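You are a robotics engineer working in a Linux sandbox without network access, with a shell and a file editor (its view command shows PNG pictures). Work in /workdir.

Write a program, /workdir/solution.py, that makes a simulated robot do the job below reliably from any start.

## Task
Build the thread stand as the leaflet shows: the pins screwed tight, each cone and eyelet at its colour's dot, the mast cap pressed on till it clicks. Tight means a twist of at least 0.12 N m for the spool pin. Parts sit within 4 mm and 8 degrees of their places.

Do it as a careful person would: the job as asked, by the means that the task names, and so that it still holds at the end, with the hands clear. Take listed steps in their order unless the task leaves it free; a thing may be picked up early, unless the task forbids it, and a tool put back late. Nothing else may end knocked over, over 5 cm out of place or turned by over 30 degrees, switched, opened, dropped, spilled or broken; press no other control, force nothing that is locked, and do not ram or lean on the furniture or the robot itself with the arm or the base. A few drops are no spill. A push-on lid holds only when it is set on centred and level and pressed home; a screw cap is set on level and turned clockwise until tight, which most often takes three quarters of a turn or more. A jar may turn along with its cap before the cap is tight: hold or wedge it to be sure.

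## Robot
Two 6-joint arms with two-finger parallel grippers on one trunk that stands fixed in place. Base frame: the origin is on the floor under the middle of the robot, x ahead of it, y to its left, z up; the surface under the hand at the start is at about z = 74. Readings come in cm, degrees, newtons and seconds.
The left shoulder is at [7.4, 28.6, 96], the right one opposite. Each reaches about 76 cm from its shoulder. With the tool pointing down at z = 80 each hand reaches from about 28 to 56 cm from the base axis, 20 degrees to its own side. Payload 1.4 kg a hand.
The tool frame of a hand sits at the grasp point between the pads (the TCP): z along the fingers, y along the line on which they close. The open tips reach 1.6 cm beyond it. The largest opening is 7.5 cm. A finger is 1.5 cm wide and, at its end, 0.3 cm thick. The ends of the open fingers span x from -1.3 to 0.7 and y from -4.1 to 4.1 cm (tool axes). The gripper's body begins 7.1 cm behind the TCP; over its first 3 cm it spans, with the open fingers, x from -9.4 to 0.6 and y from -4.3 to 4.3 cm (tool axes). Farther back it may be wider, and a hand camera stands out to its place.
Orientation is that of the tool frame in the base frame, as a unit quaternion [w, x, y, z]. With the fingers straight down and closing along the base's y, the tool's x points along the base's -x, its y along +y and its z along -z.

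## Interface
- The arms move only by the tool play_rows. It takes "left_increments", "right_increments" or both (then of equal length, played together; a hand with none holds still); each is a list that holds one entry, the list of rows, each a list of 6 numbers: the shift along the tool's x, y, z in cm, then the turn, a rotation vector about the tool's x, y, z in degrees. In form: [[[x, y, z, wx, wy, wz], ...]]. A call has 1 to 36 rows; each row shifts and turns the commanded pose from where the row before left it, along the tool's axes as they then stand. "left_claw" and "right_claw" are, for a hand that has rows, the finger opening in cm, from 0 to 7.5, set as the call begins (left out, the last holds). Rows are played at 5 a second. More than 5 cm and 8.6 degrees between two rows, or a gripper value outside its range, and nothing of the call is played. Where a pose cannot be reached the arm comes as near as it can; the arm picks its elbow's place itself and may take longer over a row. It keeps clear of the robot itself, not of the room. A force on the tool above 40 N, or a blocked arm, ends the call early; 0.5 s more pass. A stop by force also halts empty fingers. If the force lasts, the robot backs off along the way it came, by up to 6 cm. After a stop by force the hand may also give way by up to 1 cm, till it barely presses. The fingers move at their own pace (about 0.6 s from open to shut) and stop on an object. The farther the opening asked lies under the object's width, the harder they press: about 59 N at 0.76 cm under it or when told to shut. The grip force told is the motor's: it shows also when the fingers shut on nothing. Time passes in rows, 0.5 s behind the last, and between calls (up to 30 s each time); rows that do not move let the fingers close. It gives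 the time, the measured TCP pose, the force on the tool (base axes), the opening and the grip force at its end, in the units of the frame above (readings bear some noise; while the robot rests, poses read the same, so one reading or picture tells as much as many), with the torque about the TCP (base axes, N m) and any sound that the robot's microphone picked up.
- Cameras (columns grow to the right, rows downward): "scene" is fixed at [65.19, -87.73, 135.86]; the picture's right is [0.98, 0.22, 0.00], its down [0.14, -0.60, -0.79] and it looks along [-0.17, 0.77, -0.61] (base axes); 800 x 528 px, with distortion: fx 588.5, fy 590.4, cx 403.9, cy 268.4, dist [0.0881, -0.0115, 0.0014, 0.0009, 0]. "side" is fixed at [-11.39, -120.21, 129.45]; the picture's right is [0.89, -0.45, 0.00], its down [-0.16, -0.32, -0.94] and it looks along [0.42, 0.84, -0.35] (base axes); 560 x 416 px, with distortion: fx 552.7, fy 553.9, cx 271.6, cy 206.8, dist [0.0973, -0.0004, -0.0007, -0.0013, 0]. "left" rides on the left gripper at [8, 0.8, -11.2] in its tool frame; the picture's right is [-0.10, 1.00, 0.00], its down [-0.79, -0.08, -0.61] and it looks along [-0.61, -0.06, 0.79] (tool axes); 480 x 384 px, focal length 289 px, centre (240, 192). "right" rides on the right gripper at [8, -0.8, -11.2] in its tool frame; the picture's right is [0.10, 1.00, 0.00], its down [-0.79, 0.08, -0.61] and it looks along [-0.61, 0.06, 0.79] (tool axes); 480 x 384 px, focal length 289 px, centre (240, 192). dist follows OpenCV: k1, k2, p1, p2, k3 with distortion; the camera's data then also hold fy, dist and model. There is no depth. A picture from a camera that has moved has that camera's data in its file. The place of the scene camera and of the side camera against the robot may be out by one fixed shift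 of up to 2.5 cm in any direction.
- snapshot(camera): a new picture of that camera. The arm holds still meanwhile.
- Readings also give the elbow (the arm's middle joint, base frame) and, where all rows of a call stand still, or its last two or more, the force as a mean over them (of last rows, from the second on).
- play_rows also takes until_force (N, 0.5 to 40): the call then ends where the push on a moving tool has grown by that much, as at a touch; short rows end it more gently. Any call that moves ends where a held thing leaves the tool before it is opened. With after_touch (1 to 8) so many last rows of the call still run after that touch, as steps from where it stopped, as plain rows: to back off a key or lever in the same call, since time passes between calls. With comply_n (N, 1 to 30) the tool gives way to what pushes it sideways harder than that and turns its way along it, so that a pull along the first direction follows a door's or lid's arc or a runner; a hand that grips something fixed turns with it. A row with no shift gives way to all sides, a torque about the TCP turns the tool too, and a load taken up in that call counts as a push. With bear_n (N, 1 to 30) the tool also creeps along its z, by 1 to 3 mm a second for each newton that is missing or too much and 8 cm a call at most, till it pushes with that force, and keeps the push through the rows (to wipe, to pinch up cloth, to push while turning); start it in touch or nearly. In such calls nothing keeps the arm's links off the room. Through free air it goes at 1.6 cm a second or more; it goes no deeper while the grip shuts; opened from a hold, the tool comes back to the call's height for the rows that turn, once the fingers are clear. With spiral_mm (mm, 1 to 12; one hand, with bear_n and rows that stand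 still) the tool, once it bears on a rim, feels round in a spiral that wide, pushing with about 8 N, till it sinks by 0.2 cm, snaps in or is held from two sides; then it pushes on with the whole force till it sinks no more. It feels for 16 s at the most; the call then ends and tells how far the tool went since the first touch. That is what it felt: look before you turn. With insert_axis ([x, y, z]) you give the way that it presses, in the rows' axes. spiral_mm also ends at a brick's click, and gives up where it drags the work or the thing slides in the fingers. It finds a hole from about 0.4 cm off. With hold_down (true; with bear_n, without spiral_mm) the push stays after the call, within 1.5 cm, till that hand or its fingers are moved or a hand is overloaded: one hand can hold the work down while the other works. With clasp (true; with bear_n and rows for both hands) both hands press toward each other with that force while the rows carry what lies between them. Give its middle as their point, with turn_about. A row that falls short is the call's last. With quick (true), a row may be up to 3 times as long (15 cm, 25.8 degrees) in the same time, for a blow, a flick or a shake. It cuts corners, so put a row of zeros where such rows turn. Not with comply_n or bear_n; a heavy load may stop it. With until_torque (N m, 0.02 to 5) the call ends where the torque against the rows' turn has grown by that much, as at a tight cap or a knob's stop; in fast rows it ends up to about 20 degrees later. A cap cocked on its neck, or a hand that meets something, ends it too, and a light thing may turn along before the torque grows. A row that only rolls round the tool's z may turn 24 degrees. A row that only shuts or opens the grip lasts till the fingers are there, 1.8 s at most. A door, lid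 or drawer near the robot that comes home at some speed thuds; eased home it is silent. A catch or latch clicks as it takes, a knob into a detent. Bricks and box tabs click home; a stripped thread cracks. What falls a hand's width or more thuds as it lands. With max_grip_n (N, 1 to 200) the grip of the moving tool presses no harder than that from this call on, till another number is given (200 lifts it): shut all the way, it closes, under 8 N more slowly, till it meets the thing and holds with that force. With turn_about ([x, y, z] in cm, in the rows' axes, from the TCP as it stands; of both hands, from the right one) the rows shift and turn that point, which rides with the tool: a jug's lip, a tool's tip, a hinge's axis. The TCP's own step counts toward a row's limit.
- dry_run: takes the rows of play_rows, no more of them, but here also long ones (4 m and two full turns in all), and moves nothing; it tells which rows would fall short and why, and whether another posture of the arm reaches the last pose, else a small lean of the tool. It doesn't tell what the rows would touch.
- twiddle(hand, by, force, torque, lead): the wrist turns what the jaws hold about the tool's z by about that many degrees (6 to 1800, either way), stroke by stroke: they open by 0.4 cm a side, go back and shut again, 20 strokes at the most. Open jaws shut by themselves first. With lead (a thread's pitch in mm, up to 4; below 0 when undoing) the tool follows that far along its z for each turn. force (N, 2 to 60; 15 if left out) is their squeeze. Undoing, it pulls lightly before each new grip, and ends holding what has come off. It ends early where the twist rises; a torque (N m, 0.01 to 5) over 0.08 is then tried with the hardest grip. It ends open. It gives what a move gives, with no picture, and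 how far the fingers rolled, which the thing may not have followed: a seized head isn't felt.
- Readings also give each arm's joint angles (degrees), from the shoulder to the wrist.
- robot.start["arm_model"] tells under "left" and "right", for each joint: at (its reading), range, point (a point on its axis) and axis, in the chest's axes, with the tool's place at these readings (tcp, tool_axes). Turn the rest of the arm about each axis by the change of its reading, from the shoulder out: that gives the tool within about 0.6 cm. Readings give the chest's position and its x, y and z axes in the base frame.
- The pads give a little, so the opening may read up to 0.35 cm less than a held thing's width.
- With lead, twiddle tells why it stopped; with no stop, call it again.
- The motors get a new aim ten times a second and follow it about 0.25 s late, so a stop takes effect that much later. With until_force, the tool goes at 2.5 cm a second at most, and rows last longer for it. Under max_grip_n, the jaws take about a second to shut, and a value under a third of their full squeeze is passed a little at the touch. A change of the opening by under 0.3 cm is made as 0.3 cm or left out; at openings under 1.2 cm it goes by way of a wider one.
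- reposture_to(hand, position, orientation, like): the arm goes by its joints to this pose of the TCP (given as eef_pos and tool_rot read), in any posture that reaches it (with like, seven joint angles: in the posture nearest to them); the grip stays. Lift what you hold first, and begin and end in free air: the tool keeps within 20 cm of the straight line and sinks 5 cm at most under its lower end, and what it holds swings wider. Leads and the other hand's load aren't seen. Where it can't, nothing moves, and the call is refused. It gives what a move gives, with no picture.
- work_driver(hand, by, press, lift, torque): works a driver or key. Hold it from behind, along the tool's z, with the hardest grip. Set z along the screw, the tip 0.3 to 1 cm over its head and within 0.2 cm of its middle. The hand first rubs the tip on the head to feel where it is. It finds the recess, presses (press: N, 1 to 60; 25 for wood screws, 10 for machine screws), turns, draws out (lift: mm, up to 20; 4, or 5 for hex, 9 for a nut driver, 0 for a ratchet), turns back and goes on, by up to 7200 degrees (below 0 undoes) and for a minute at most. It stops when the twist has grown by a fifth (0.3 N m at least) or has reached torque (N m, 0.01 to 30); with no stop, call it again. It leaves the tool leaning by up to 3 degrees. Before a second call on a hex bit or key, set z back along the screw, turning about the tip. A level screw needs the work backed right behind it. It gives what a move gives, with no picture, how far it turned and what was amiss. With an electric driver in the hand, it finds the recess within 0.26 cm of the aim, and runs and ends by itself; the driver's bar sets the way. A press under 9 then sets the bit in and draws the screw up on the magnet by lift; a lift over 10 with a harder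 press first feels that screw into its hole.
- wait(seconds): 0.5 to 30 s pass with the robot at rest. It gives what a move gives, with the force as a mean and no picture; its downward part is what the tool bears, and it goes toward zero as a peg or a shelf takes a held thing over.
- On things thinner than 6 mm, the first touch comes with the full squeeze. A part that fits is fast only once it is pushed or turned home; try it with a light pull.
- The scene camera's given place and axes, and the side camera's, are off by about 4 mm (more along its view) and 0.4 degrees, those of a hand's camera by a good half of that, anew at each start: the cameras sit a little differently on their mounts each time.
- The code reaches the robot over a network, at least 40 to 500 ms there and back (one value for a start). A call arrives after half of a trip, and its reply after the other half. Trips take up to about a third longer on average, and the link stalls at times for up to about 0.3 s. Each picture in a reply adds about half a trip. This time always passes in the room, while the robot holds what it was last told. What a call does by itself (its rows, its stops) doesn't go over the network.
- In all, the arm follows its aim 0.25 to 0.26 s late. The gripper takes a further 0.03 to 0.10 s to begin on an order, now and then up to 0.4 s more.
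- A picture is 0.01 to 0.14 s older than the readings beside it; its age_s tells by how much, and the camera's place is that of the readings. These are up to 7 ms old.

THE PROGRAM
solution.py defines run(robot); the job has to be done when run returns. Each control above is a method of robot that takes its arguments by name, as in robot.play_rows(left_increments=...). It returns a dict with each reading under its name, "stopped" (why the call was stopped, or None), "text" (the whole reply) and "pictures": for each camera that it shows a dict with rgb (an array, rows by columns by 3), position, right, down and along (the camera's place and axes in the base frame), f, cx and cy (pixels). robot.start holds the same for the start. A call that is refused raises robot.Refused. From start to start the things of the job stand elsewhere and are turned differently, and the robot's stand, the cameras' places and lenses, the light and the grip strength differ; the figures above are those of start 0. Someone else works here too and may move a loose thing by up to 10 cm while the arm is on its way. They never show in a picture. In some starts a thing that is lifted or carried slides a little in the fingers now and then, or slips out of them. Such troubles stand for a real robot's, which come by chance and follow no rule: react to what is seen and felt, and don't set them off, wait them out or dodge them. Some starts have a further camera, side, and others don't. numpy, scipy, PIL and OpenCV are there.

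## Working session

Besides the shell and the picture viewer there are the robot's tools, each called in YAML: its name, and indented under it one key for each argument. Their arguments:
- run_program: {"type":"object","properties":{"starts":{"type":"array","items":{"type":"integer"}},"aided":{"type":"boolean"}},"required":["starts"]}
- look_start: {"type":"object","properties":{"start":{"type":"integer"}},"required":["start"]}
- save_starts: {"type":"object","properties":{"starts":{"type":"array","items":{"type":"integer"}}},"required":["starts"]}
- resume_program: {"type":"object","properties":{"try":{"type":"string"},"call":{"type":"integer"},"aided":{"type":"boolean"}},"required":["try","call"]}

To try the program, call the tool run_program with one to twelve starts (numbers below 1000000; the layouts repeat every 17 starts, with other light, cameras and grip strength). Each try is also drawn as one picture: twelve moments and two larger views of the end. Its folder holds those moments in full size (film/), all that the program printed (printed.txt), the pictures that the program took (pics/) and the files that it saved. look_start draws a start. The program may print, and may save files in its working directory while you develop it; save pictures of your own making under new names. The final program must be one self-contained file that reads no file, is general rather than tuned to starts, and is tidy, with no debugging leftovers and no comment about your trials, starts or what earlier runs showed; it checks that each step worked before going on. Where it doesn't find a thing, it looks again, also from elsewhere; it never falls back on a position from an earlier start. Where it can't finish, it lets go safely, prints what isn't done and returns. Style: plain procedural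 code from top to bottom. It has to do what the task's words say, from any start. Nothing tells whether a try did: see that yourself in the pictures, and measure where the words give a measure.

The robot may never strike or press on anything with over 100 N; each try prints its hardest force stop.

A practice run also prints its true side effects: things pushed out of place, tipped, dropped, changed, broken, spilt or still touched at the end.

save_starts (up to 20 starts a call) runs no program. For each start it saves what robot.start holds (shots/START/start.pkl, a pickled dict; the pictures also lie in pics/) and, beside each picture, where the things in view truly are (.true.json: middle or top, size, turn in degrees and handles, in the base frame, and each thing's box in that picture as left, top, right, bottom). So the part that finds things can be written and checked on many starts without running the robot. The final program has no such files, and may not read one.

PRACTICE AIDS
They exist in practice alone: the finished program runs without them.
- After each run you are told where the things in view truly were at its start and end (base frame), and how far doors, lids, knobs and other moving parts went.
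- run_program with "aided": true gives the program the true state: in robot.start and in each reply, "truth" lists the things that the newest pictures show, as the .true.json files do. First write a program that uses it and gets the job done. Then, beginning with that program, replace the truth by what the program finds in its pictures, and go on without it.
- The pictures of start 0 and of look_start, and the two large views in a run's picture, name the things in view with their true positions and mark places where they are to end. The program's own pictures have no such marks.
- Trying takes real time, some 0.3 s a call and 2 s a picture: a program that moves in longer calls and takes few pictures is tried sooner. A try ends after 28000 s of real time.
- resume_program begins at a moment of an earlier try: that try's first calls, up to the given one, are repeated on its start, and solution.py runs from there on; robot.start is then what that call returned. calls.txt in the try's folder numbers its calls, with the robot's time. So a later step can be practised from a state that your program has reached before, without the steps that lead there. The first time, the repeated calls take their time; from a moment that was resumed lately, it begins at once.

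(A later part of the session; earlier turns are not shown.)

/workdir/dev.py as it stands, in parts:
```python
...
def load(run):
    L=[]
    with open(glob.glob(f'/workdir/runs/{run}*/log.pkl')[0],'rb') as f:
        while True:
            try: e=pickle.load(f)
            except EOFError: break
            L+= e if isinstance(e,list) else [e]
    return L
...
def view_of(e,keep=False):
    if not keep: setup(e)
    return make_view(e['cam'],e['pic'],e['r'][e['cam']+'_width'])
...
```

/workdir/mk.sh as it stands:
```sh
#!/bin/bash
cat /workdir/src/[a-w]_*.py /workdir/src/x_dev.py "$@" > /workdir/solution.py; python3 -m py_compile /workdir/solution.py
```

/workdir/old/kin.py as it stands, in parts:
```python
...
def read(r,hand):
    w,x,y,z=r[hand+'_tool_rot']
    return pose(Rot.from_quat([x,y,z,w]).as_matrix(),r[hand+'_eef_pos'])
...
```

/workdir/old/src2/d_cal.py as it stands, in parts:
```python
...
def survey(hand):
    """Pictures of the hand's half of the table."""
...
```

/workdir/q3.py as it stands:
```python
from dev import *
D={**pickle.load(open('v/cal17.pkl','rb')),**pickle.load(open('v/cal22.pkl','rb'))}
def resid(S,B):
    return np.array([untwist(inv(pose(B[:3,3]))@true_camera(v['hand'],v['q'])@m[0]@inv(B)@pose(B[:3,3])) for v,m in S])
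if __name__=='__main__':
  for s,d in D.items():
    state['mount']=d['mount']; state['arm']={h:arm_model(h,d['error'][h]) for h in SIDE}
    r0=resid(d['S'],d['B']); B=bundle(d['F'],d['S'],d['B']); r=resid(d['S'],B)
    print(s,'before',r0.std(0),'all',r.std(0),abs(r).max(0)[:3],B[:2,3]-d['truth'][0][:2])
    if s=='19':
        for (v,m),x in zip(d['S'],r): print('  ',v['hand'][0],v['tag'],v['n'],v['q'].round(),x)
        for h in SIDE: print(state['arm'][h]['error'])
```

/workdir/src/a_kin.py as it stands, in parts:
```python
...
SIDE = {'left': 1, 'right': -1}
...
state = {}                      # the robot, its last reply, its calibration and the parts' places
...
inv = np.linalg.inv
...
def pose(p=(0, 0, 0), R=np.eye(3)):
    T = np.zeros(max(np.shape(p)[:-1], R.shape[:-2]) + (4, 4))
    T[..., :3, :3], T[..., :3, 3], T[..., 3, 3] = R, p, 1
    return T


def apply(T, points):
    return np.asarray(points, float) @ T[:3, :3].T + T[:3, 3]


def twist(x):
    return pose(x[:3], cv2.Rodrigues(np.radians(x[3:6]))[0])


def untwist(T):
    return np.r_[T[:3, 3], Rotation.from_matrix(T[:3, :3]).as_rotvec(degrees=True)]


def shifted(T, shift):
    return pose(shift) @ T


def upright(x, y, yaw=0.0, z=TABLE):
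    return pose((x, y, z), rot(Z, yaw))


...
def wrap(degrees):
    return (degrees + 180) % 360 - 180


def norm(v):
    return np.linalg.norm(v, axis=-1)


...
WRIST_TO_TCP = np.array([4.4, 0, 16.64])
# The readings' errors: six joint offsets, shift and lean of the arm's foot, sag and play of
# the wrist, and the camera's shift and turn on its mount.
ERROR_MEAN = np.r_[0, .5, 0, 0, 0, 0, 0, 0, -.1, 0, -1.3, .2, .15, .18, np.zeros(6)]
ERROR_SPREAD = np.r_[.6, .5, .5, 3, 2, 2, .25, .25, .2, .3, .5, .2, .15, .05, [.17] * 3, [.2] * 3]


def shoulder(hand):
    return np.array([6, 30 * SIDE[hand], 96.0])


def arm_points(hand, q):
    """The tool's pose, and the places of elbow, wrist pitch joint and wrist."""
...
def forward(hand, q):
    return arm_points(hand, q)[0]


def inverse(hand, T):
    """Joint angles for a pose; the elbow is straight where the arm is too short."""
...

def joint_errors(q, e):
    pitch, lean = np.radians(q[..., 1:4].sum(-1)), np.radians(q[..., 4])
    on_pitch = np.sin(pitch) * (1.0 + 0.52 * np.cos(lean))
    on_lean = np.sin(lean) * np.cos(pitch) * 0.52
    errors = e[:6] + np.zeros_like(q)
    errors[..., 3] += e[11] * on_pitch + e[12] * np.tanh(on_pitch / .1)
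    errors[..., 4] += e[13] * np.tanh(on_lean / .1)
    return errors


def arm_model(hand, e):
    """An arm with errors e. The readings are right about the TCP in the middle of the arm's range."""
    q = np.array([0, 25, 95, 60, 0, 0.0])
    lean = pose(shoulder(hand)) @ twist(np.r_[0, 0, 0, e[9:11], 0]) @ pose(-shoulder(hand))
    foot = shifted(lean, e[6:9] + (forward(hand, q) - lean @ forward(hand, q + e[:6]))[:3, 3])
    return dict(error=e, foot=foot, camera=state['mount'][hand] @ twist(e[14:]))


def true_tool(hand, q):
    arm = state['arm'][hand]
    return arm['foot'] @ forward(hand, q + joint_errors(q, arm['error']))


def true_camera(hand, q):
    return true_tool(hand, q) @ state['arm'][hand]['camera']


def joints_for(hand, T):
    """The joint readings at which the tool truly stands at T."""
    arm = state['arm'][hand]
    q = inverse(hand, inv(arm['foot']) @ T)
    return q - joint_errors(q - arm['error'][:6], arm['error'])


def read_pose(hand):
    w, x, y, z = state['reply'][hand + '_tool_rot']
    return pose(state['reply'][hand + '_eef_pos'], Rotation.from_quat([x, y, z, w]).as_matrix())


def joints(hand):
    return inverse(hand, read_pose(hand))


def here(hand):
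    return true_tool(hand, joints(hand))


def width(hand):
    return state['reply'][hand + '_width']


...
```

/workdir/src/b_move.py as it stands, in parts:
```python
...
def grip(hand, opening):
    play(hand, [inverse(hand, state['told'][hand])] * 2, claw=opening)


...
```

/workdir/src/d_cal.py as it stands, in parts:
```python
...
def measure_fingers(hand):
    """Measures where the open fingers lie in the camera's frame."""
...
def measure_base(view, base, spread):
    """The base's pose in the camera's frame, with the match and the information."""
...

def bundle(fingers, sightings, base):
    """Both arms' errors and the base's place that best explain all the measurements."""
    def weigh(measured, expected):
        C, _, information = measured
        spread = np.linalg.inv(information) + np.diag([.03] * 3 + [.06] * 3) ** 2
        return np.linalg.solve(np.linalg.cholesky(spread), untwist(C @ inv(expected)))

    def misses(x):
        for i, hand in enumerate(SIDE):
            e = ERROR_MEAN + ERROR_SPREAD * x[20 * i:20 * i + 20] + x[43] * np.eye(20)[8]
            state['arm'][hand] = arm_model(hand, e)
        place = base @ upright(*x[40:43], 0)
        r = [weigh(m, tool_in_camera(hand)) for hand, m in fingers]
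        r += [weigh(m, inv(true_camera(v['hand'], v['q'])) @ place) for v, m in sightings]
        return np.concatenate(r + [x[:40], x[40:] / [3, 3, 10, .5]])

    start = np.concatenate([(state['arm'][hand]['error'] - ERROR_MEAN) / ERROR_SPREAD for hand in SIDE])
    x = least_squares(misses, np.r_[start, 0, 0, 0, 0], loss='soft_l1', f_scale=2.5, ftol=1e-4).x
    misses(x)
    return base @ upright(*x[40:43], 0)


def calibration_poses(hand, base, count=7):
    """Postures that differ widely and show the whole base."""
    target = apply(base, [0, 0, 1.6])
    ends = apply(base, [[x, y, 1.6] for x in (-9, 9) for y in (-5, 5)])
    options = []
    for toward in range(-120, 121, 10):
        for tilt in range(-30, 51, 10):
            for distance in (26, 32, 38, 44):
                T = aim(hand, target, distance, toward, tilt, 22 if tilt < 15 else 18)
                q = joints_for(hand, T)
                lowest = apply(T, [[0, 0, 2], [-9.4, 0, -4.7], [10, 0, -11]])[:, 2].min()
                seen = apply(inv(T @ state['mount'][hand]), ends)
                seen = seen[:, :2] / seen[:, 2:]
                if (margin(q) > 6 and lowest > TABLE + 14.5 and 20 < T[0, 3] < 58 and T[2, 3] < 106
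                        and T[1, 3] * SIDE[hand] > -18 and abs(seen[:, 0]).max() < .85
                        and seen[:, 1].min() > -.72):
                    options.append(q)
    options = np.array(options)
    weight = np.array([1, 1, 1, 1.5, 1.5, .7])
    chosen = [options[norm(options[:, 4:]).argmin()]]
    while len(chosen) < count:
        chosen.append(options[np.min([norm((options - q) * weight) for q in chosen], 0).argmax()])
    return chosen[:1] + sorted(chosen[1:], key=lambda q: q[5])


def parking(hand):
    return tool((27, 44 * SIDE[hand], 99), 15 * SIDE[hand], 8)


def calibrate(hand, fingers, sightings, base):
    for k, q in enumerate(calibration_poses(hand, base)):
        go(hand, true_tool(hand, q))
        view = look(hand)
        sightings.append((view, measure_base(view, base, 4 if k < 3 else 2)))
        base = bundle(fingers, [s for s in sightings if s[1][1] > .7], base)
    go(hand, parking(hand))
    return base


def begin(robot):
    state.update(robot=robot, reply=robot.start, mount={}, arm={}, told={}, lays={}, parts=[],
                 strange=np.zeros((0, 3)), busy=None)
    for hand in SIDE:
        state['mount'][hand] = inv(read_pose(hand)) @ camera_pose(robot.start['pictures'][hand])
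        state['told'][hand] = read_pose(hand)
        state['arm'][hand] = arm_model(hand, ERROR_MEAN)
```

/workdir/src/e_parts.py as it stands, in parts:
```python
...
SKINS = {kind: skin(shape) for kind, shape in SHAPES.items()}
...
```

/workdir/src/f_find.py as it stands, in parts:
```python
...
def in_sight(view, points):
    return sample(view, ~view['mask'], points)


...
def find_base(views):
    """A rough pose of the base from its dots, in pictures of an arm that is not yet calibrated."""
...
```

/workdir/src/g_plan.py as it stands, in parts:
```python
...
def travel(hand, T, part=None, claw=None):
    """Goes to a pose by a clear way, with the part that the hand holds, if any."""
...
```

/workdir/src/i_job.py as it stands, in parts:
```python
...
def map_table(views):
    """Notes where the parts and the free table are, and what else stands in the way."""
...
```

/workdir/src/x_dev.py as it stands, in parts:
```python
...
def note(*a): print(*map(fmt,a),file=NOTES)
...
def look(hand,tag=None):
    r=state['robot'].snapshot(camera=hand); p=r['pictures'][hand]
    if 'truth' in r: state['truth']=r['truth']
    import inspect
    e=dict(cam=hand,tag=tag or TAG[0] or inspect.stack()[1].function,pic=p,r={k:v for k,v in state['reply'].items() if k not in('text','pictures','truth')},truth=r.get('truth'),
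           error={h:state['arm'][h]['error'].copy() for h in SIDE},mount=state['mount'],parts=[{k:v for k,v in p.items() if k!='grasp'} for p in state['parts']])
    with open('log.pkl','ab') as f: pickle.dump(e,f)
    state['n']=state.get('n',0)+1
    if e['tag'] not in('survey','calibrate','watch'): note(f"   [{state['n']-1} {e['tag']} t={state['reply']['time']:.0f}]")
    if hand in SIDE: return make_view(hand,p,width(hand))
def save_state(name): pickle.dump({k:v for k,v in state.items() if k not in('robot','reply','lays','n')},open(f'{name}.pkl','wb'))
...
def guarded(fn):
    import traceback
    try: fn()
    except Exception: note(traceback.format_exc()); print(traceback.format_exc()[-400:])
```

```bash
cd /workdir && mkdir -p old/src3 && cp src/*.py old/src3/ && python3 - <<'E'
import re
p='src/a_kin.py'; s=open(p).read()
a=s.index("# The readings' errors"); b=s.index("def shoulder")
s=s[:a]+'''# The readings' errors: six joint offsets, shift and lean of the arm's foot, sag and play of
# the wrist, the camera's shift and turn on its mount, and the sag of the shoulder.
ERROR_MEAN = np.r_[0, .75, .1, 0, 0, 0, 0, 0, -.1, 0, -1.3, .28, .12, .19, np.zeros(6), .45]
ERROR_SPREAD = np.r_[.6, .5, .5, 3, 2, 2, .25, .25, .2, .3, .4, .2, .12, .05, [.17] * 3, [.2] * 3, .3]


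'''+s[b:]
a=s.index("def joint_errors"); b=s.index("def read_pose")
s=s[:a]+'''def arm_model(hand, e):
    """An arm with errors e. The readings are right about the TCP in the middle of the arm's range."""
    q = np.array([0, 25, 95, 60, 0, 0.0])
    lean = pose(shoulder(hand)) @ twist(np.r_[0, 0, 0, e[9:11], 0]) @ pose(-shoulder(hand))
    foot = shifted(lean, e[6:9] + (forward(hand, q) - lean @ forward(hand, q + e[:6]))[:3, 3])
    return dict(error=e, foot=foot, camera=state['mount'][hand] @ twist(e[14:20]))


def joint_errors(hand, q):
    """By how much the joints truly differ from their readings; the foot's share fades near full stretch."""
    arm, (T, _, bend, _) = state['arm'][hand], arm_points(hand, q)
    e = arm['error']
    errors = wrap(inverse(hand, T + .001 * (arm['foot'] @ T - T)) - q) / .001
    errors = e[:6] + errors / np.maximum(abs(errors).max(-1, keepdims=True) / 7.4, 1)
    pitch, lean = np.radians(q[..., 1:4].sum(-1)), np.radians(q[..., 4])
    on_pitch = np.sin(pitch) * (1.0 + 0.52 * np.cos(lean))
    errors[..., 1] += e[20] * (norm((bend - shoulder(hand))[..., :2]) / 32 - 1)
    errors[..., 3] += e[11] * on_pitch + e[12] * np.tanh(on_pitch / .1)
    errors[..., 4] += e[13] * np.tanh(5 * np.sin(lean) * np.cos(pitch))
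    return errors


def true_tool(hand, q):
    return forward(hand, q + joint_errors(hand, q))


def true_camera(hand, q):
    return true_tool(hand, q) @ state['arm'][hand]['camera']


def joints_for(hand, T, rounds=4):
    """The joint readings at which the tool truly stands at T."""
    q = true = inverse(hand, T)
    for _ in range(rounds):
        q = true - joint_errors(hand, np.maximum(q, [-999, -999, 16, -999, -999, -999]))
    q[..., 2] *= true[..., 2] > 14
    return q


'''+s[b:]
open(p,'w').write(s)

p='src/d_cal.py'; s=open(p).read()
a=s.index("def bundle"); b=s.index("def calibration_poses")
s=s[:a]+'''def bundle(fingers, sightings, base):
    """Both arms' errors and the base's place that best explain all the measurements."""
    def weights(measurement):
        return inv(np.linalg.cholesky(inv(measurement[2]) + np.diag([.03] * 3 + [.06] * 3) ** 2))

    def misses(x):
        r = [x[:-4], x[-4:] / [3, 3, 10, .5]]
        for hand, errors in zip(SIDE, np.split(x[:-4], 2)):
            e = ERROR_MEAN + ERROR_SPREAD * errors
            e[8] += x[-1]
            state['arm'][hand] = arm_model(hand, e)
            r.append(weights(fingers[hand]) @ untwist(fingers[hand][0] @ state['arm'][hand]['camera']))
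            if seen[hand]:
                q, C, W = seen[hand]
                r += list(W @ untwist(C @ inv(base @ upright(*x[-4:-1], 0)) @ true_camera(hand, q))[..., None])
        return np.concatenate(r, axis=None)

    seen = {hand: [np.array(column) for column in zip(*[(view['q'], m[0], weights(m)) for view, m in sightings
                                                        if view['hand'] == hand and m[1] > .7])] for hand in SIDE}
    start = np.concatenate([(state['arm'][hand]['error'] - ERROR_MEAN) / ERROR_SPREAD for hand in SIDE])
    x = least_squares(misses, np.r_[start, 0, 0, 0, 0], loss='soft_l1', f_scale=2.5, ftol=1e-4).x
    misses(x)
    return base @ upright(*x[-4:-1], 0)


'''+s[b:]
open(p,'w').write(s)
p='src/a_kin.py'; s=open(p).read()
s=s.replace("return np.r_[T[:3, 3], Rotation.from_matrix(T[:3, :3]).as_rotvec(degrees=True)]","return np.concatenate([T[..., :3, 3], Rotation.from_matrix(T[..., :3, :3]).as_rotvec(degrees=True)], -1)")
open(p,'w').write(s)
E
cat > q15.py <<'E'
from q3 import *
import time
for s in('19','24'): D[s]['S']+=pickle.load(open(f'v/sweep{s}.pkl','rb'))
for s,d in D.items():
    state['mount']=d['mount']; state['arm']={h:arm_model(h,ERROR_MEAN) for h in SIDE}; t=time.time()
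    S=[x for x in d['S'] if x[0]['tag']!='sweep']; B=bundle(dict(d['F']),S,d['B']); t=time.time()-t
    r=resid(S,B); print(s,f'{t:.1f}',r.std(0),B[:2,3]-d['truth'][0][:2])
    for h in SIDE:
        S=[x for x in d['S'] if x[0]['tag']=='sweep' and x[0]['hand']==h and x[1][1]>.7]
        if S: r=resid(S,B); print('  ',h,'mean',r.mean(0),'sd',r.std(0),'max',abs(r).max(0))
        q=np.random.uniform([-60,0,22,0,-40,-90],[60,70,130,80,40,90],(2000,6)); T=true_tool(h,q)
        print('   ik',[np.percentile(norm((true_tool(h,joints_for(h,T,n))-T)[:,:3,3]),[50,95,100]) for n in(1,2,4)],np.percentile(abs(joints_for(h,T,2)-q).max(1),[50,95,100]))
E
python3 q15.py
```

```text
17 1.2 [0.1  0.14 0.29 0.24 0.37 0.12] [-0.08 -0.05]
   ik [array([0.07, 0.28, 0.69]), array([0.  , 0.03, 0.21]), array([0.  , 0.  , 0.02])] [0.01 0.21 1.85]
   ik [array([0.01, 0.1 , 0.61]), array([0.  , 0.03, 0.25]), array([0.  , 0.  , 0.05])] [0.   0.37 1.78]
18 0.7 [0.08 0.1  0.05 0.08 0.21 0.1 ] [-0.06  0.07]
   ik [array([0.01, 0.16, 0.64]), array([0.  , 0.04, 0.19]), array([0.  , 0.  , 0.05])] [0.   0.31 1.7 ]
   ik [array([0.05, 0.18, 0.67]), array([0.  , 0.02, 0.12]), array([0.  , 0.  , 0.03])] [0.   0.23 1.84]
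19 0.9 [0.08 0.05 0.05 0.13 0.21 0.13] [-0.1  -0.21]
   left mean [-0.01 -0.    0.05 -0.02  0.08 -0.06] sd [0.09 0.1  0.07 0.09 0.17 0.11] max [0.15 0.19 0.18 0.16 0.49 0.31]
   ik [array([0.13, 0.29, 0.99]), array([0.  , 0.02, 0.26]), array([0.  , 0.  , 0.02])] [0.01 0.22 2.11]
   right mean [-0.16  0.11 -0.   -0.14 -0.06 -0.02] sd [0.07 0.15 0.06 0.11 0.21 0.19] max [0.25 0.36 0.12 0.52 0.62 0.46]
   ik [array([0.13, 0.25, 0.81]), array([0.  , 0.03, 0.15]), array([0.  , 0.  , 0.04])] [0.01 0.23 2.16]
20 0.9 [0.11 0.11 0.06 0.09 0.19 0.16] [ 0.07 -0.13]
   ik [array([0.11, 0.22, 0.76]), array([0.  , 0.02, 0.17]), array([0.  , 0.  , 0.03])] [0.01 0.17 2.23]
   ik [array([0.02, 0.18, 0.61]), array([0.  , 0.03, 0.17]), array([0.  , 0.  , 0.02])] [0.   0.2  1.99]
21 0.7 [0.04 0.12 0.05 0.1  0.15 0.11] [ 0.15 -0.11]
   ik [array([0.04, 0.36, 0.81]), array([0.  , 0.04, 0.25]), array([0.  , 0.  , 0.02])] [0.   0.28 1.37]
   ik [array([0.03, 0.13, 0.55]), array([0.  , 0.03, 0.24]), array([0.  , 0.  , 0.02])] [0.   0.26 1.98]
22 1.1 [0.05 0.09 0.04 0.08 0.16 0.09] [ 0.18 -0.21]
   ik [array([0.08, 0.57, 1.4 ]), array([0.01, 0.05, 0.39]), array([0.  , 0.  , 0.02])] [0.01 0.24 2.  ]
   ik [array([0.06, 0.47, 1.12]), array([0.  , 0.04, 0.37]), array([0.  , 0.  , 0.02])] [0.01 0.23 2.04]
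23 0.8 [0.05 0.07 0.04 0.08 0.11 0.09] [-0.05  0.06]
   ik [array([0.02, 0.36, 0.85]), array([0.  , 0.04, 0.12]), array([0.  , 0.  , 0.01])] [0.   0.21 1.07]
   ik [array([0.03, 0.11, 0.8 ]), array([0.  , 0.02, 0.18]), array([0.  , 0.  , 0.03])] [0.   0.25 1.99]
24 0.9 [0.11 0.09 0.13 0.13 0.2  0.14] [0.46 0.12]
   left mean [ 0.03 -0.09  0.1   0.12  0.09  0.08] sd [0.05 0.05 0.07 0.08 0.2  0.07] max [0.13 0.19 0.29 0.22 0.46 0.22]
   ik [array([0.01, 0.04, 0.25]), array([0.  , 0.  , 0.03]), array([0.  , 0.  , 0.01])] [0.   0.01 0.88]
   right mean [-0.07  0.07 -0.17  0.05  0.2   0.24] sd [0.09 0.1  0.13 0.34 0.34 0.25] max [0.21 0.3  0.52 0.99 1.07 0.65]
   ik [array([0.29, 0.93, 2.21]), array([0.02, 0.11, 0.86]), array([0.  , 0.  , 0.21])] [0.03 0.22 2.46]
25 1.1 [0.05 0.08 0.07 0.12 0.17 0.11] [ 0.22 -0.02]
   ik [array([0.08, 0.2 , 0.5 ]), array([0.  , 0.02, 0.04]), array([0.  , 0.  , 0.01])] [0.01 0.16 0.9 ]
   ik [array([0.13, 0.46, 1.2 ]), array([0.01, 0.04, 0.37]), array([0.  , 0.  , 0.06])] [0.01 0.2  1.96]
```

```bash
cd /workdir && cat runs/021_start*/printed.txt | head -30; python3 - <<'E'
p='src/d_cal.py'; s=open(p).read()
a=s.index("def calibrate(hand"); b=s.index("def begin")
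s=s[:a]+'''def calibrate(fingers, sightings, base):
    """Measures the base from many postures of both arms. Gives its pose."""
    for hand in SIDE:
        for k, q in enumerate(calibration_poses(hand, base)):
            travel(hand, true_tool(hand, q))
            view = look(hand)
            sightings.append((view, measure_base(view, base, 4 if k < 3 else 2)))
            base = bundle(fingers, sightings, base)
    return base


'''+s[b:]
open(p,'w').write(s)
p='src/g_plan.py'; s=open(p).read()
s=s.replace("    q = joints_for(hand, T)\n    room, gap","    q = joints_for(hand, T, 2)\n    room, gap")
open(p,'w').write(s)
p='src/i_job.py'; s=open(p).read()
s+='''

def get_bearings():
    """Calibrates the arms on the base and maps the table."""
    fingers, views = {}, []
    for hand in SIDE:
        travel(hand, parking(hand))
        fingers[hand] = max((measure_fingers(hand) for _ in range(2)), key=lambda m: m[1])
    for shift in ((0, 0, 0), (5, -8, 0), (5, 8, 0)):
        views += [view for hand in SIDE for view in survey(hand, shift)]
        found = find_base(views)
        if found:
            break
    else:
        raise RuntimeError("the base can't be found")
    base, sightings = found[0], [found[1]]
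    base = calibrate(fingers, sightings, bundle(fingers, sightings, base))
    views += [view for view, _ in sightings[1:]]
    for view in views:
        view['eye'] = true_camera(view['hand'], view['q'])
    sightings = [(view, measure_base(view, base, 1)) for view in views
                 if in_sight(view, [apply(base, SKINS['base'])]).mean() > .7]
    state['base'] = dict(kind='base', pose=bundle(fingers, sightings, base), seat=np.eye(4))
    note('fingers', [round(m[1], 2) for m in fingers.values()], 'sightings', np.array([m[1] for _, m in sightings]))
    for hand in SIDE:
        note(hand, state['arm'][hand]['error'][:11], np.std([untwist(inv(pose(base[:3, 3])) @ true_camera(hand, v['q']) @ m[0] @ inv(state['base']['pose']) @ pose(base[:3, 3])) for v, m in sightings if v['hand'] == hand and m[1] > .7], 0))
    for view in views:
        view['eye'] = true_camera(view['hand'], view['q'])
    map_table(views)
'''
open(p,'w').write(s)
E
cat > src/t17.py <<'E'
def run(robot):
    begin(robot)
    def job():
        get_bearings(); grip('left',0); save_state(f"s{state['reply']['time']:.1f}")
        print(len(state['parts']),f"t={state['reply']['time']:.0f} real={time.time()-T0:.0f}",state['base']['pose'][:2,3])
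    guarded(job)
E
sed -i "s/not in('survey','calibrate','watch')/not in('survey','calibrate','watch','measure_fingers')/" src/x_dev.py; ./mk.sh src/t17.py
```

```text
  !! left hand out of reach, approached as far as the arm can row 3 (row 3: joint 4 at its end (1 is at the shoulder); short by 1.2 cm and 2.0 degrees)
  !! right hand out of reach, approached as far as the arm can row 3 (row 3: joint 4 at its end (1 is at the shoulder); short by 1.2 cm and 2.0 degrees)
[96 93 82 86 84 79 81 86 76 91 83 88 85 85 86 85] [ 0.09 -0.02]
  !! left hand out of reach, approached as far as the arm can row 3 (row 3: joint 4 at its end (1 is at the shoulder); short by 1.2 cm and 2.0 degrees)
  !! right hand out of reach, approached as far as the arm can row 3 (row 3: joint 4 at its end (1 is at the shoulder); short by 1.1 cm and 2.0 degrees)
[96 95 85 85 86 84 77 79 82 94 89 92 94 88 87 84] [-0.    0.04]
  !! left hand out of reach, approached as far as the arm can row 3 (row 3: joint 4 at its end (1 is at the shoulder); short by 1.2 cm and 2.0 degrees)
  !! right hand out of reach, approached as far as the arm can row 3 (row 3: joint 4 at its end (1 is at the shoulder); short by 1.1 cm and 2.0 degrees)
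[98 60 91 93 94 91 85 86 78 96 78 95 94 95 91 88] [ 0.12 -0.17]
  !! left hand out of reach, approached as far as the arm can row 3 (row 3: joint 4 at its end (1 is at the shoulder); short by 1.2 cm and 2.0 degrees)
  !! right hand out of reach, approached as far as the arm can row 3 (row 3: joint 4 at its end (1 is at the shoulder); short by 1.2 cm and 2.0 degrees)
[99 92 90 91 94 84 86 83 88 93 81 94 81 93 96 94] [ 0.14 -0.24]
  !! left hand out of reach, approached as far as the arm can row 3 (row 3: joint 4 at its end (1 is at the shoulder); short by 1.2 cm and 2.0 degrees)
  !! right hand out of reach, approached as far as the arm can row 3 (row 3: joint 4 at its end (1 is at the shoulder); short by 1.1 cm and 2.0 degrees)
[98 99 93 92 97 93 92 90 88 91 82 89 91 93 93 87] [ 0.12 -0.07]
  !! left hand out of reach, approached as far as the arm can row 3 (row 3: joint 4 at its end (1 is at the shoulder); short by 1.1 cm and 2.0 degrees)
  !! right hand out of reach, approached as far as the arm can row 3 (row 3: joint 4 at its end (1 is at the shoulder); short by 0.9 cm and 2.0 degrees)
[99 96 94 96 94 93 94 94 89 93 70 87 96 95 94 95] [ 0.07 -0.11]
  !! left hand out of reach, approached as far as the arm can row 3 (row 3: joint 4 at its end (1 is at the shoulder); short by 1.2 cm and 2.0 degrees)
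  !! right hand out of reach, approached as far as the arm can row 3 (row 3: joint 4 at its end (1 is at the shoulder); short by 1.2 cm and 2.0 degrees)
[ 98 100  94  95  97  94  91  93  92  91  66  85  88  93  93  89] [ 0.07 -0.  ]
  !! left hand out of reach, approached as far as the arm can row 3 (row 3: joint 4 at its end (1 is at the shoulder); short by 1.2 cm and 2.0 degrees)
  !! right hand out of reach, approached as far as the arm can row 3 (row 3: joint 4 at its end (1 is at the shoulder); short by 1.2 cm and 2.0 degrees)
[98 88 94 95 94 94 89 91 91 90 70 92 90 93 93 95] [0.13 0.11]
  !! left hand out of reach, approached as far as the arm can row 3 (row 3: joint 4 at its end (1 is at the shoulder); short by 1.2 cm and 2.0 degrees)
  !! right hand out of reach, approached as far as the arm can row 3 (row 3: joint 4 at its end (1 is at the shoulder); short by 1.2 cm and 2.0 degrees)
[99 95 92 88 86 89 88 89 88 95 82 96 86 86 93 86] [ 0.15 -0.16]
```

run_program:
  starts: [26]

```text
start 26: the program ran to its end; ended at 133 s after 72 calls; force stops 0; side effects: none; picture: runs/025_start26/film.png
truly, at the start (base frame, cm): thread stand base middle [53.0, -11.0, 76.2], turned -90.0 degrees; cone holder middle [30.7, -3.6, 76.2], turned -6.0 degrees; thread cone middle [59.0, -52.0, 79.5], turned -131.0 degrees; cone holder middle [71.7, 23.8, 76.2], turned -63.0 degrees; thread cone middle [42.7, -52.2, 79.5], turned -130.0 degrees; cone holder middle [59.0, 12.1, 76.2], turned 43.0 degrees; thread cone middle [66.9, -35.8, 79.5], turned 83.0 degrees; cone holder middle [40.9, 35.1, 76.2], turned -129.0 degrees; thread cone middle [51.1, -39.2, 79.5], turned -96.0 degrees; mast tube middle [36.4, -36.0, 81.0], turned -89.0 degrees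; mast extension middle [36.4, -42.4, 81.1], turned -89.0 degrees; thread guide middle [37.6, -11.0, 74.7], turned -90.0 degrees; spool pin middle [42.1, -4.1, 74.7], turned -88.0 degrees; spool pin middle [44.7, 12.9, 74.7], turned 89.0 degrees; spool pin middle [33.6, 9.0, 74.7], turned -132.0 degrees; spool pin middle [52.8, 19.1, 74.7], turned -173.0 degrees
truly, at the end (base frame, cm): thread stand base middle [53.0, -11.0, 76.2], turned -90.0 degrees; cone holder middle [30.7, -3.6, 76.2], turned -6.0 degrees; thread cone middle [59.0, -52.0, 79.5], turned -131.0 degrees; cone holder middle [71.7, 23.8, 76.2], turned -63.0 degrees; thread cone middle [42.7, -52.2, 79.5], turned -130.0 degrees; cone holder middle [59.0, 12.1, 76.2], turned 43.0 degrees; thread cone middle [66.9, -35.8, 79.5], turned 83.0 degrees; cone holder middle [40.9, 35.1, 76.2], turned -129.0 degrees; thread cone middle [51.1, -39.2, 79.5], turned -96.0 degrees; mast tube middle [36.4, -36.0, 81.0], turned -89.0 degrees; mast extension middle [36.4, -42.4, 81.1], turned -89.0 degrees; thread guide middle [37.6, -11.0, 74.7], turned -90.0 degrees; spool pin middle [42.1, -4.1, 74.7], turned -88.0 degrees; spool pin middle [44.7, 12.9, 74.7], turned 89.0 degrees; spool pin middle [33.6, 9.0, 74.7], turned -132.0 degrees; spool pin middle [52.8, 19.1, 74.7], turned -173.0 degrees
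18 t=133 real=126 [ 52.97 -10.98]
```

```bash
cd /workdir && cat runs/025_start26/notes.txt; cat > m2.py <<'E'
from q3 import *
import shutil
for s in sys.argv[1:]:
    L=load(f'021_start{s}'); d=D[s]; state.clear()
    state.update(mount=d['mount'],reply=L[-1]['r'],lays={},busy=None,parts=[],strange=np.zeros((0,3)),told={}); state['arm']={h:arm_model(h,ERROR_MEAN) for h in SIDE}
    B=bundle(dict(d['F']),d['S'],d['B'])
    V=[view_of(e,True) for e in L if e['tag'] in('survey','cal')]
    state['base']=dict(kind='base',pose=B,seat=np.eye(4)); map_table(V); print(s,len(state['parts']),L[-1]['r']['time'],flush=True)
    pickle.dump({k:v for k,v in state.items() if k not in('robot','reply','lays')},open(f'/workdir/v/s{s}.pkl','wb'))
E
export OMP_NUM_THREADS=1; python3 m2.py 17 18 19 20 21 > v/o1 & python3 m2.py 22 23 24 25 > v/o2; wait; cat v/o1 v/o2
```

```text
fingers [np.float32(0.97), np.float32(0.97)] sightings [0.92 0.93 0.93 0.92 0.95 0.95 0.93 0.92 0.93 0.93 0.94 0.86 0.93 0.95 0.84 0.93 0.86 0.91]
left [ 0.04  0.63  0.33  0.04  0.25 -1.94 -0.02 -0.06 -0.1  -0.14 -1.32] [0.07 0.06 0.03 0.04 0.09 0.07]
right [-0.12  0.7   0.35  1.52 -1.18 -1.24  0.02  0.02 -0.02 -0.05 -1.67] [0.03 0.06 0.03 0.05 0.1  0.06]
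17 18 66.9
18 18 87.4
19 18 78.7
20 18 74.6
21 18 85.4
22 18 96.8
23 18 75.8
24 18 88.2
25 18 82.0
```

run_program:
  starts: [27,28,29,30,31,32,33]

```text
start 27: the program ran to its end; ended at 135 s after 72 calls; force stops 0; side effects: none; picture: runs/026_start27/film.png
truly, at the start (base frame, cm): thread stand base middle [51.7, -10.1, 76.2], turned -96.0 degrees; cone holder middle [49.6, 25.3, 76.2], turned -66.0 degrees; thread cone middle [58.1, -45.0, 79.5], turned -51.0 degrees; cone holder middle [69.7, 6.1, 76.2], turned -48.0 degrees; thread cone middle [48.4, -60.4, 79.5], turned -66.0 degrees; cone holder middle [37.2, 5.0, 76.2], turned 135.0 degrees; thread cone middle [54.7, -32.5, 79.5], turned -69.0 degrees; cone holder middle [65.0, 30.2, 76.2], turned -109.0 degrees; thread cone middle [47.1, -42.4, 79.5], turned 111.0 degrees; mast tube middle [29.8, -41.2, 81.0], turned -66.0 degrees; mast extension middle [32.4, -47.1, 81.1], turned -66.0 degrees; thread guide middle [26.1, -4.1, 74.7], turned 88.0 degrees; spool pin middle [36.6, -7.7, 74.7], turned 35.0 degrees; spool pin middle [32.2, 14.7, 74.7], turned 148.0 degrees; spool pin middle [30.3, 19.3, 74.7], turned -147.0 degrees; spool pin middle [33.9, 26.7, 74.7], turned 15.0 degrees
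truly, at the end (base frame, cm): thread stand base middle [51.7, -10.1, 76.2], turned -96.0 degrees; cone holder middle [49.6, 25.3, 76.2], turned -66.0 degrees; thread cone middle [58.1, -45.0, 79.5], turned -51.0 degrees; cone holder middle [69.7, 6.1, 76.2], turned -48.0 degrees; thread cone middle [48.4, -60.4, 79.5], turned -66.0 degrees; cone holder middle [37.2, 5.0, 76.2], turned 135.0 degrees; thread cone middle [54.7, -32.5, 79.5], turned -69.0 degrees; cone holder middle [65.0, 30.2, 76.2], turned -109.0 degrees; thread cone middle [47.1, -42.4, 79.5], turned 111.0 degrees; mast tube middle [29.8, -41.2, 81.0], turned -66.0 degrees; mast extension middle [32.4, -47.1, 81.1], turned -66.0 degrees; thread guide middle [26.1, -4.1, 74.7], turned 88.0 degrees; spool pin middle [36.6, -7.7, 74.7], turned 35.0 degrees; spool pin middle [32.2, 14.7, 74.7], turned 148.0 degrees; spool pin middle [30.3, 19.3, 74.7], turned -147.0 degrees; spool pin middle [33.9, 26.7, 74.7], turned 15.0 degrees
18 t=135 real=204 [ 51.75 -10.03]

start 28: the program ran to its end; ended at 137 s after 72 calls; force stops 0; side effects: none; picture: runs/026_start28/film.png
truly, at the start (base frame, cm): thread stand base middle [53.3, -10.9, 76.2], turned -87.0 degrees; cone holder middle [70.1, 17.5, 76.2], turned 62.0 degrees; thread cone middle [57.6, -56.9, 79.5], turned -165.0 degrees; cone holder middle [41.5, 28.9, 76.2], turned -85.0 degrees; thread cone middle [47.3, -53.8, 79.5], turned -23.0 degrees; cone holder middle [63.7, 29.0, 76.2], turned -138.0 degrees; thread cone middle [52.3, -35.4, 79.5], turned 103.0 degrees; cone holder middle [28.5, 38.8, 76.2], turned 62.0 degrees; thread cone middle [43.7, -36.7, 79.5], turned -66.0 degrees; mast tube middle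 [29.1, -42.8, 81.0], turned -65.0 degrees; mast extension middle [31.8, -48.6, 81.1], turned -65.0 degrees; thread guide middle [25.4, -15.0, 74.7], turned 99.0 degrees; spool pin middle [35.9, -3.1, 74.7], turned 161.0 degrees; spool pin middle [43.9, 13.1, 74.7], turned 54.0 degrees; spool pin middle [32.5, 17.7, 74.7], turned 100.0 degrees; spool pin middle [29.3, 27.4, 74.7], turned -174.0 degrees
truly, at the end (base frame, cm): thread stand base middle [53.3, -10.9, 76.2], turned -87.0 degrees; cone holder middle [70.1, 17.5, 76.2], turned 62.0 degrees; thread cone middle [57.6, -56.9, 79.5], turned -165.0 degrees; cone holder middle [41.5, 28.9, 76.2], turned -85.0 degrees; thread cone middle [47.3, -53.8, 79.5], turned -23.0 degrees; cone holder middle [63.7, 29.0, 76.2], turned -138.0 degrees; thread cone middle [52.3, -35.4, 79.5], turned 103.0 degrees; cone holder middle [28.5, 38.8, 76.2], turned 62.0 degrees; thread cone middle [43.7, -36.7, 79.5], turned -66.0 degrees; mast tube middle [29.1, -42.8, 81.0], turned -65.0 degrees; mast extension middle [31.8, -48.6, 81.1], turned -65.0 degrees; thread guide middle [25.4, -15.0, 74.7], turned 99.0 degrees; spool pin middle [35.9, -3.1, 74.7], turned 161.0 degrees; spool pin middle [43.9, 13.1, 74.7], turned 54.0 degrees; mast cap middle [37.8, -20.4, 74.9], turned -126.0 degrees; thread stand leaflet middle [79.5, -17.1, 87.3], turned -104.0 degrees
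18 t=137 real=209 [ 53.36 -10.91]

start 29: the program ran to its end; ended at 150 s after 72 calls; force stops 0; side effects: none; picture: runs/026_start29/film.png
truly, at the start (base frame, cm): thread stand base middle [52.8, -10.1, 76.2], turned -155.0 degrees; cone holder middle [32.1, 39.4, 76.2], turned -165.0 degrees; thread cone middle [58.3, -43.4, 79.5], turned -132.0 degrees; cone holder middle [44.8, 36.1, 76.2], turned -12.0 degrees; thread cone middle [45.2, -42.4, 79.5], turned -31.0 degrees; cone holder middle [55.5, 13.7, 76.2], turned 3.0 degrees; thread cone middle [65.7, -29.0, 79.5], turned 130.0 degrees; cone holder middle [67.9, 13.3, 76.2], turned 52.0 degrees; thread cone middle [44.2, -29.7, 79.5], turned -110.0 degrees; mast tube middle [33.0, -36.1, 81.0], turned -88.0 degrees; mast extension middle [33.2, -42.5, 81.1], turned -88.0 degrees; thread guide middle [29.6, 0.2, 74.7], turned 85.0 degrees; spool pin middle [38.9, 13.5, 74.7], turned -107.0 degrees; spool pin middle [32.5, 22.2, 74.7], turned 65.0 degrees; spool pin middle [50.9, 25.2, 74.7], turned 132.0 degrees; spool pin middle [28.9, 27.4, 74.7], turned -85.0 degrees
truly, at the end (base frame, cm): thread stand base middle [52.8, -10.1, 76.2], turned -155.0 degrees; cone holder middle [32.1, 39.4, 76.2], turned -165.0 degrees; thread cone middle [58.3, -43.4, 79.5], turned -132.0 degrees; cone holder middle [44.8, 36.1, 76.2], turned -12.0 degrees; thread cone middle [45.2, -42.4, 79.5], turned -31.0 degrees; cone holder middle [55.5, 13.7, 76.2], turned 3.0 degrees; thread cone middle [65.7, -29.0, 79.5], turned 130.0 degrees; cone holder middle [67.9, 13.3, 76.2], turned 52.0 degrees; thread cone middle [44.2, -29.7, 79.5], turned -110.0 degrees; mast tube middle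 [33.0, -36.1, 81.0], turned -88.0 degrees; mast extension middle [33.2, -42.5, 81.1], turned -88.0 degrees; thread guide middle [29.6, 0.2, 74.7], turned 85.0 degrees; spool pin middle [38.9, 13.5, 74.7], turned -107.0 degrees; spool pin middle [32.5, 22.2, 74.7], turned 65.0 degrees; spool pin middle [50.9, 25.2, 74.7], turned 132.0 degrees; spool pin middle [28.9, 27.4, 74.7], turned -85.0 degrees
18 t=150 real=224 [ 52.71 -10.2 ]

start 30: the program ran to its end; ended at 135 s after 72 calls; force stops 0; side effects: none; picture: runs/026_start30/film.png
truly, at the start (base frame, cm): thread stand base middle [53.0, -11.9, 76.2], turned -89.0 degrees; cone holder middle [66.9, -14.0, 76.2], turned 19.0 degrees; thread cone middle [57.0, -49.6, 79.5], turned 40.0 degrees; cone holder middle [65.2, 16.8, 76.2], turned -133.0 degrees; thread cone middle [56.8, -60.0, 79.5], turned -4.0 degrees; cone holder middle [36.5, 37.2, 76.2], turned -162.0 degrees; thread cone middle [65.3, -34.3, 79.5], turned 148.0 degrees; cone holder middle [51.7, 13.5, 76.2], turned -135.0 degrees; thread cone middle [49.9, -40.0, 79.5], turned 76.0 degrees; mast tube middle [36.5, -37.8, 81.0], turned -73.0 degrees; mast extension middle [38.4, -43.9, 81.1], turned -73.0 degrees; thread guide middle [39.1, -14.3, 74.7], turned 82.0 degrees; spool pin middle [35.3, 3.2, 74.7], turned -175.0 degrees; spool pin middle [36.4, 11.0, 74.7], turned -174.0 degrees; spool pin middle [40.4, 19.7, 74.7], turned -136.0 degrees; spool pin middle [55.8, 27.5, 74.7], turned -77.0 degrees
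truly, at the end (base frame, cm): thread stand base middle [53.0, -11.9, 76.2], turned -89.0 degrees; cone holder middle [66.9, -14.0, 76.2], turned 19.0 degrees; thread cone middle [57.0, -49.6, 79.5], turned 40.0 degrees; cone holder middle [65.2, 16.8, 76.2], turned -133.0 degrees; thread cone middle [56.8, -60.0, 79.5], turned -4.0 degrees; cone holder middle [36.5, 37.2, 76.2], turned -162.0 degrees; thread cone middle [65.3, -34.3, 79.5], turned 148.0 degrees; cone holder middle [51.7, 13.5, 76.2], turned -135.0 degrees; thread cone middle [49.9, -40.0, 79.5], turned 76.0 degrees; mast tube middle [36.5, -37.8, 81.0], turned -73.0 degrees; mast extension middle [38.4, -43.9, 81.1], turned -73.0 degrees; thread guide middle [39.1, -14.3, 74.7], turned 82.0 degrees; spool pin middle [35.3, 3.2, 74.7], turned -175.0 degrees; spool pin middle [36.4, 11.0, 74.7], turned -174.0 degrees; spool pin middle [40.4, 19.7, 74.7], turned -136.0 degrees; spool pin middle [55.8, 27.5, 74.7], turned -77.0 degrees
18 t=135 real=205 [ 52.96 -11.87]

start 31: the program ran to its end; ended at 133 s after 72 calls; force stops 0; side effects: none; picture: runs/026_start31/film.png
truly, at the start (base frame, cm): thread stand base middle [54.0, -11.6, 76.2], turned 87.0 degrees; cone holder middle [30.9, 28.4, 76.2], turned -106.0 degrees; thread cone middle [65.5, -42.3, 79.5], turned -49.0 degrees; cone holder middle [48.5, 25.2, 76.2], turned -176.0 degrees; thread cone middle [58.2, -52.5, 79.5], turned 3.0 degrees; cone holder middle [64.0, 18.8, 76.2], turned -139.0 degrees; thread cone middle [54.7, -39.6, 79.5], turned 140.0 degrees; cone holder middle [39.1, 16.4, 76.2], turned 46.0 degrees; thread cone middle [40.4, -38.3, 79.5], turned 92.0 degrees; mast tube middle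 [39.5, -50.0, 81.0], turned -96.0 degrees; mast extension middle [38.8, -56.4, 81.1], turned -96.0 degrees; thread guide middle [35.2, -19.2, 74.7], turned -97.0 degrees; spool pin middle [41.3, 2.4, 74.7], turned -35.0 degrees; spool pin middle [29.1, 0.1, 74.7], turned -159.0 degrees; spool pin middle [29.8, 15.9, 74.7], turned -66.0 degrees; spool pin middle [54.4, 15.9, 74.7], turned -68.0 degrees
truly, at the end (base frame, cm): thread stand base middle [54.0, -11.6, 76.2], turned 87.0 degrees; cone holder middle [30.9, 28.4, 76.2], turned -106.0 degrees; thread cone middle [65.5, -42.3, 79.5], turned -49.0 degrees; cone holder middle [48.5, 25.2, 76.2], turned -176.0 degrees; thread cone middle [58.2, -52.5, 79.5], turned 3.0 degrees; cone holder middle [64.0, 18.8, 76.2], turned -139.0 degrees; thread cone middle [54.7, -39.6, 79.5], turned 140.0 degrees; cone holder middle [39.1, 16.4, 76.2], turned 46.0 degrees; thread cone middle [40.4, -38.3, 79.5], turned 92.0 degrees; mast tube middle [39.5, -50.0, 81.0], turned -96.0 degrees; mast extension middle [38.8, -56.4, 81.1], turned -96.0 degrees; thread guide middle [35.2, -19.2, 74.7], turned -97.0 degrees; spool pin middle [41.3, 2.4, 74.7], turned -35.0 degrees; spool pin middle [29.1, 0.1, 74.7], turned -159.0 degrees; spool pin middle [29.8, 15.9, 74.7], turned -66.0 degrees; spool pin middle [54.4, 15.9, 74.7], turned -68.0 degrees
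18 t=133 real=201 [ 53.95 -11.67]

start 32: the program ran to its end; ended at 140 s after 72 calls; force stops 0; side effects: none; picture: runs/026_start32/film.png
truly, at the start (base frame, cm): thread stand base middle [47.2, 0.0, 76.2], turned -91.0 degrees; cone holder middle [61.5, -10.2, 76.2], turned -152.0 degrees; thread cone middle [57.4, -45.2, 79.5], turned 27.0 degrees; cone holder middle [28.7, 16.1, 76.2], turned 18.0 degrees; thread cone middle [45.6, -37.9, 79.5], turned -11.0 degrees; cone holder middle [42.3, 48.1, 76.2], turned 10.0 degrees; thread cone middle [72.4, -28.5, 79.5], turned 56.0 degrees; cone holder middle [54.6, 32.9, 76.2], turned 2.0 degrees; thread cone middle [41.5, -23.0, 79.5], turned 24.0 degrees; mast tube middle [33.2, -34.0, 81.0], turned -119.0 degrees; mast extension middle [30.2, -39.6, 81.1], turned -119.0 degrees; thread guide middle [31.7, -1.7, 74.7], turned -63.0 degrees; spool pin middle [49.5, 21.3, 74.7], turned 157.0 degrees; spool pin middle [38.9, 22.5, 74.7], turned -146.0 degrees; spool pin middle [29.5, 22.9, 78.0], turned -109.0 degrees; spool pin middle [37.4, 31.0, 74.7], turned 50.0 degrees
truly, at the end (base frame, cm): thread stand base middle [47.2, 0.0, 76.2], turned -91.0 degrees; cone holder middle [61.5, -10.2, 76.2], turned -152.0 degrees; thread cone middle [57.4, -45.2, 79.5], turned 27.0 degrees; cone holder middle [28.7, 16.1, 76.2], turned 18.0 degrees; thread cone middle [45.6, -37.9, 79.5], turned -11.0 degrees; cone holder middle [42.3, 48.1, 76.2], turned 10.0 degrees; thread cone middle [72.4, -28.5, 79.5], turned 56.0 degrees; cone holder middle [54.6, 32.9, 76.2], turned 2.0 degrees; thread cone middle [41.5, -23.0, 79.5], turned 24.0 degrees; mast tube middle [33.2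, -34.0, 81.0], turned -119.0 degrees; mast extension middle [30.2, -39.6, 81.1], turned -119.0 degrees; thread guide middle [31.7, -1.7, 74.7], turned -63.0 degrees; spool pin middle [49.5, 21.3, 74.7], turned 157.0 degrees; spool pin middle [38.9, 22.5, 74.7], turned -146.0 degrees; spool pin middle [29.5, 22.9, 78.0], turned -109.0 degrees; spool pin middle [37.4, 31.0, 74.7], turned 50.0 degrees
18 t=140 real=200 [47.28 -0.07]

start 33: the program ran to its end; ended at 128 s after 72 calls; force stops 0; side effects: none; picture: runs/026_start33/film.png
truly, at the start (base frame, cm): thread stand base middle [45.5, -16.2, 76.2], turned -106.0 degrees; cone holder middle [48.7, 20.3, 76.2], turned 12.0 degrees; thread cone middle [66.2, -56.2, 79.5], turned 21.0 degrees; cone holder middle [62.3, 3.5, 76.2], turned 123.0 degrees; thread cone middle [49.3, -49.6, 79.5], turned -11.0 degrees; cone holder middle [49.8, 8.5, 76.2], turned 8.0 degrees; thread cone middle [61.3, -34.9, 79.5], turned -92.0 degrees; cone holder middle [40.4, 34.7, 76.2], turned 117.0 degrees; thread cone middle [42.2, -40.4, 79.5], turned 112.0 degrees; mast tube middle [33.6, -48.9, 81.0], turned -92.0 degrees; mast extension middle [33.5, -55.2, 81.1], turned -92.0 degrees; thread guide middle [25.9, -25.8, 74.7], turned -93.0 degrees; spool pin middle [28.5, -1.3, 74.7], turned 68.0 degrees; spool pin middle [31.7, 8.5, 74.7], turned -41.0 degrees; spool pin middle [39.1, 14.9, 74.7], turned 53.0 degrees; spool pin middle [28.5, 17.9, 74.7], turned -23.0 degrees
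truly, at the end (base frame, cm): thread stand base middle [45.5, -16.2, 76.2], turned -106.0 degrees; cone holder middle [48.7, 20.3, 76.2], turned 12.0 degrees; thread cone middle [66.2, -56.2, 79.5], turned 21.0 degrees; cone holder middle [62.3, 3.5, 76.2], turned 123.0 degrees; thread cone middle [49.3, -49.6, 79.5], turned -11.0 degrees; cone holder middle [49.8, 8.5, 76.2], turned 8.0 degrees; thread cone middle [61.3, -34.9, 79.5], turned -92.0 degrees; cone holder middle [40.4, 34.7, 76.2], turned 117.0 degrees; thread cone middle [42.2, -40.4, 79.5], turned 112.0 degrees; mast tube middle [33.6, -48.9, 81.0], turned -92.0 degrees; mast extension middle [33.5, -55.2, 81.1], turned -92.0 degrees; thread guide middle [25.9, -25.8, 74.7], turned -93.0 degrees; spool pin middle [28.5, -1.3, 74.7], turned 68.0 degrees; spool pin middle [31.7, 8.5, 74.7], turned -41.0 degrees; spool pin middle [39.1, 14.9, 74.7], turned 53.0 degrees; spool pin middle [28.5, 17.9, 74.7], turned -23.0 degrees
18 t=128 real=201 [ 45.2  -16.02]
```

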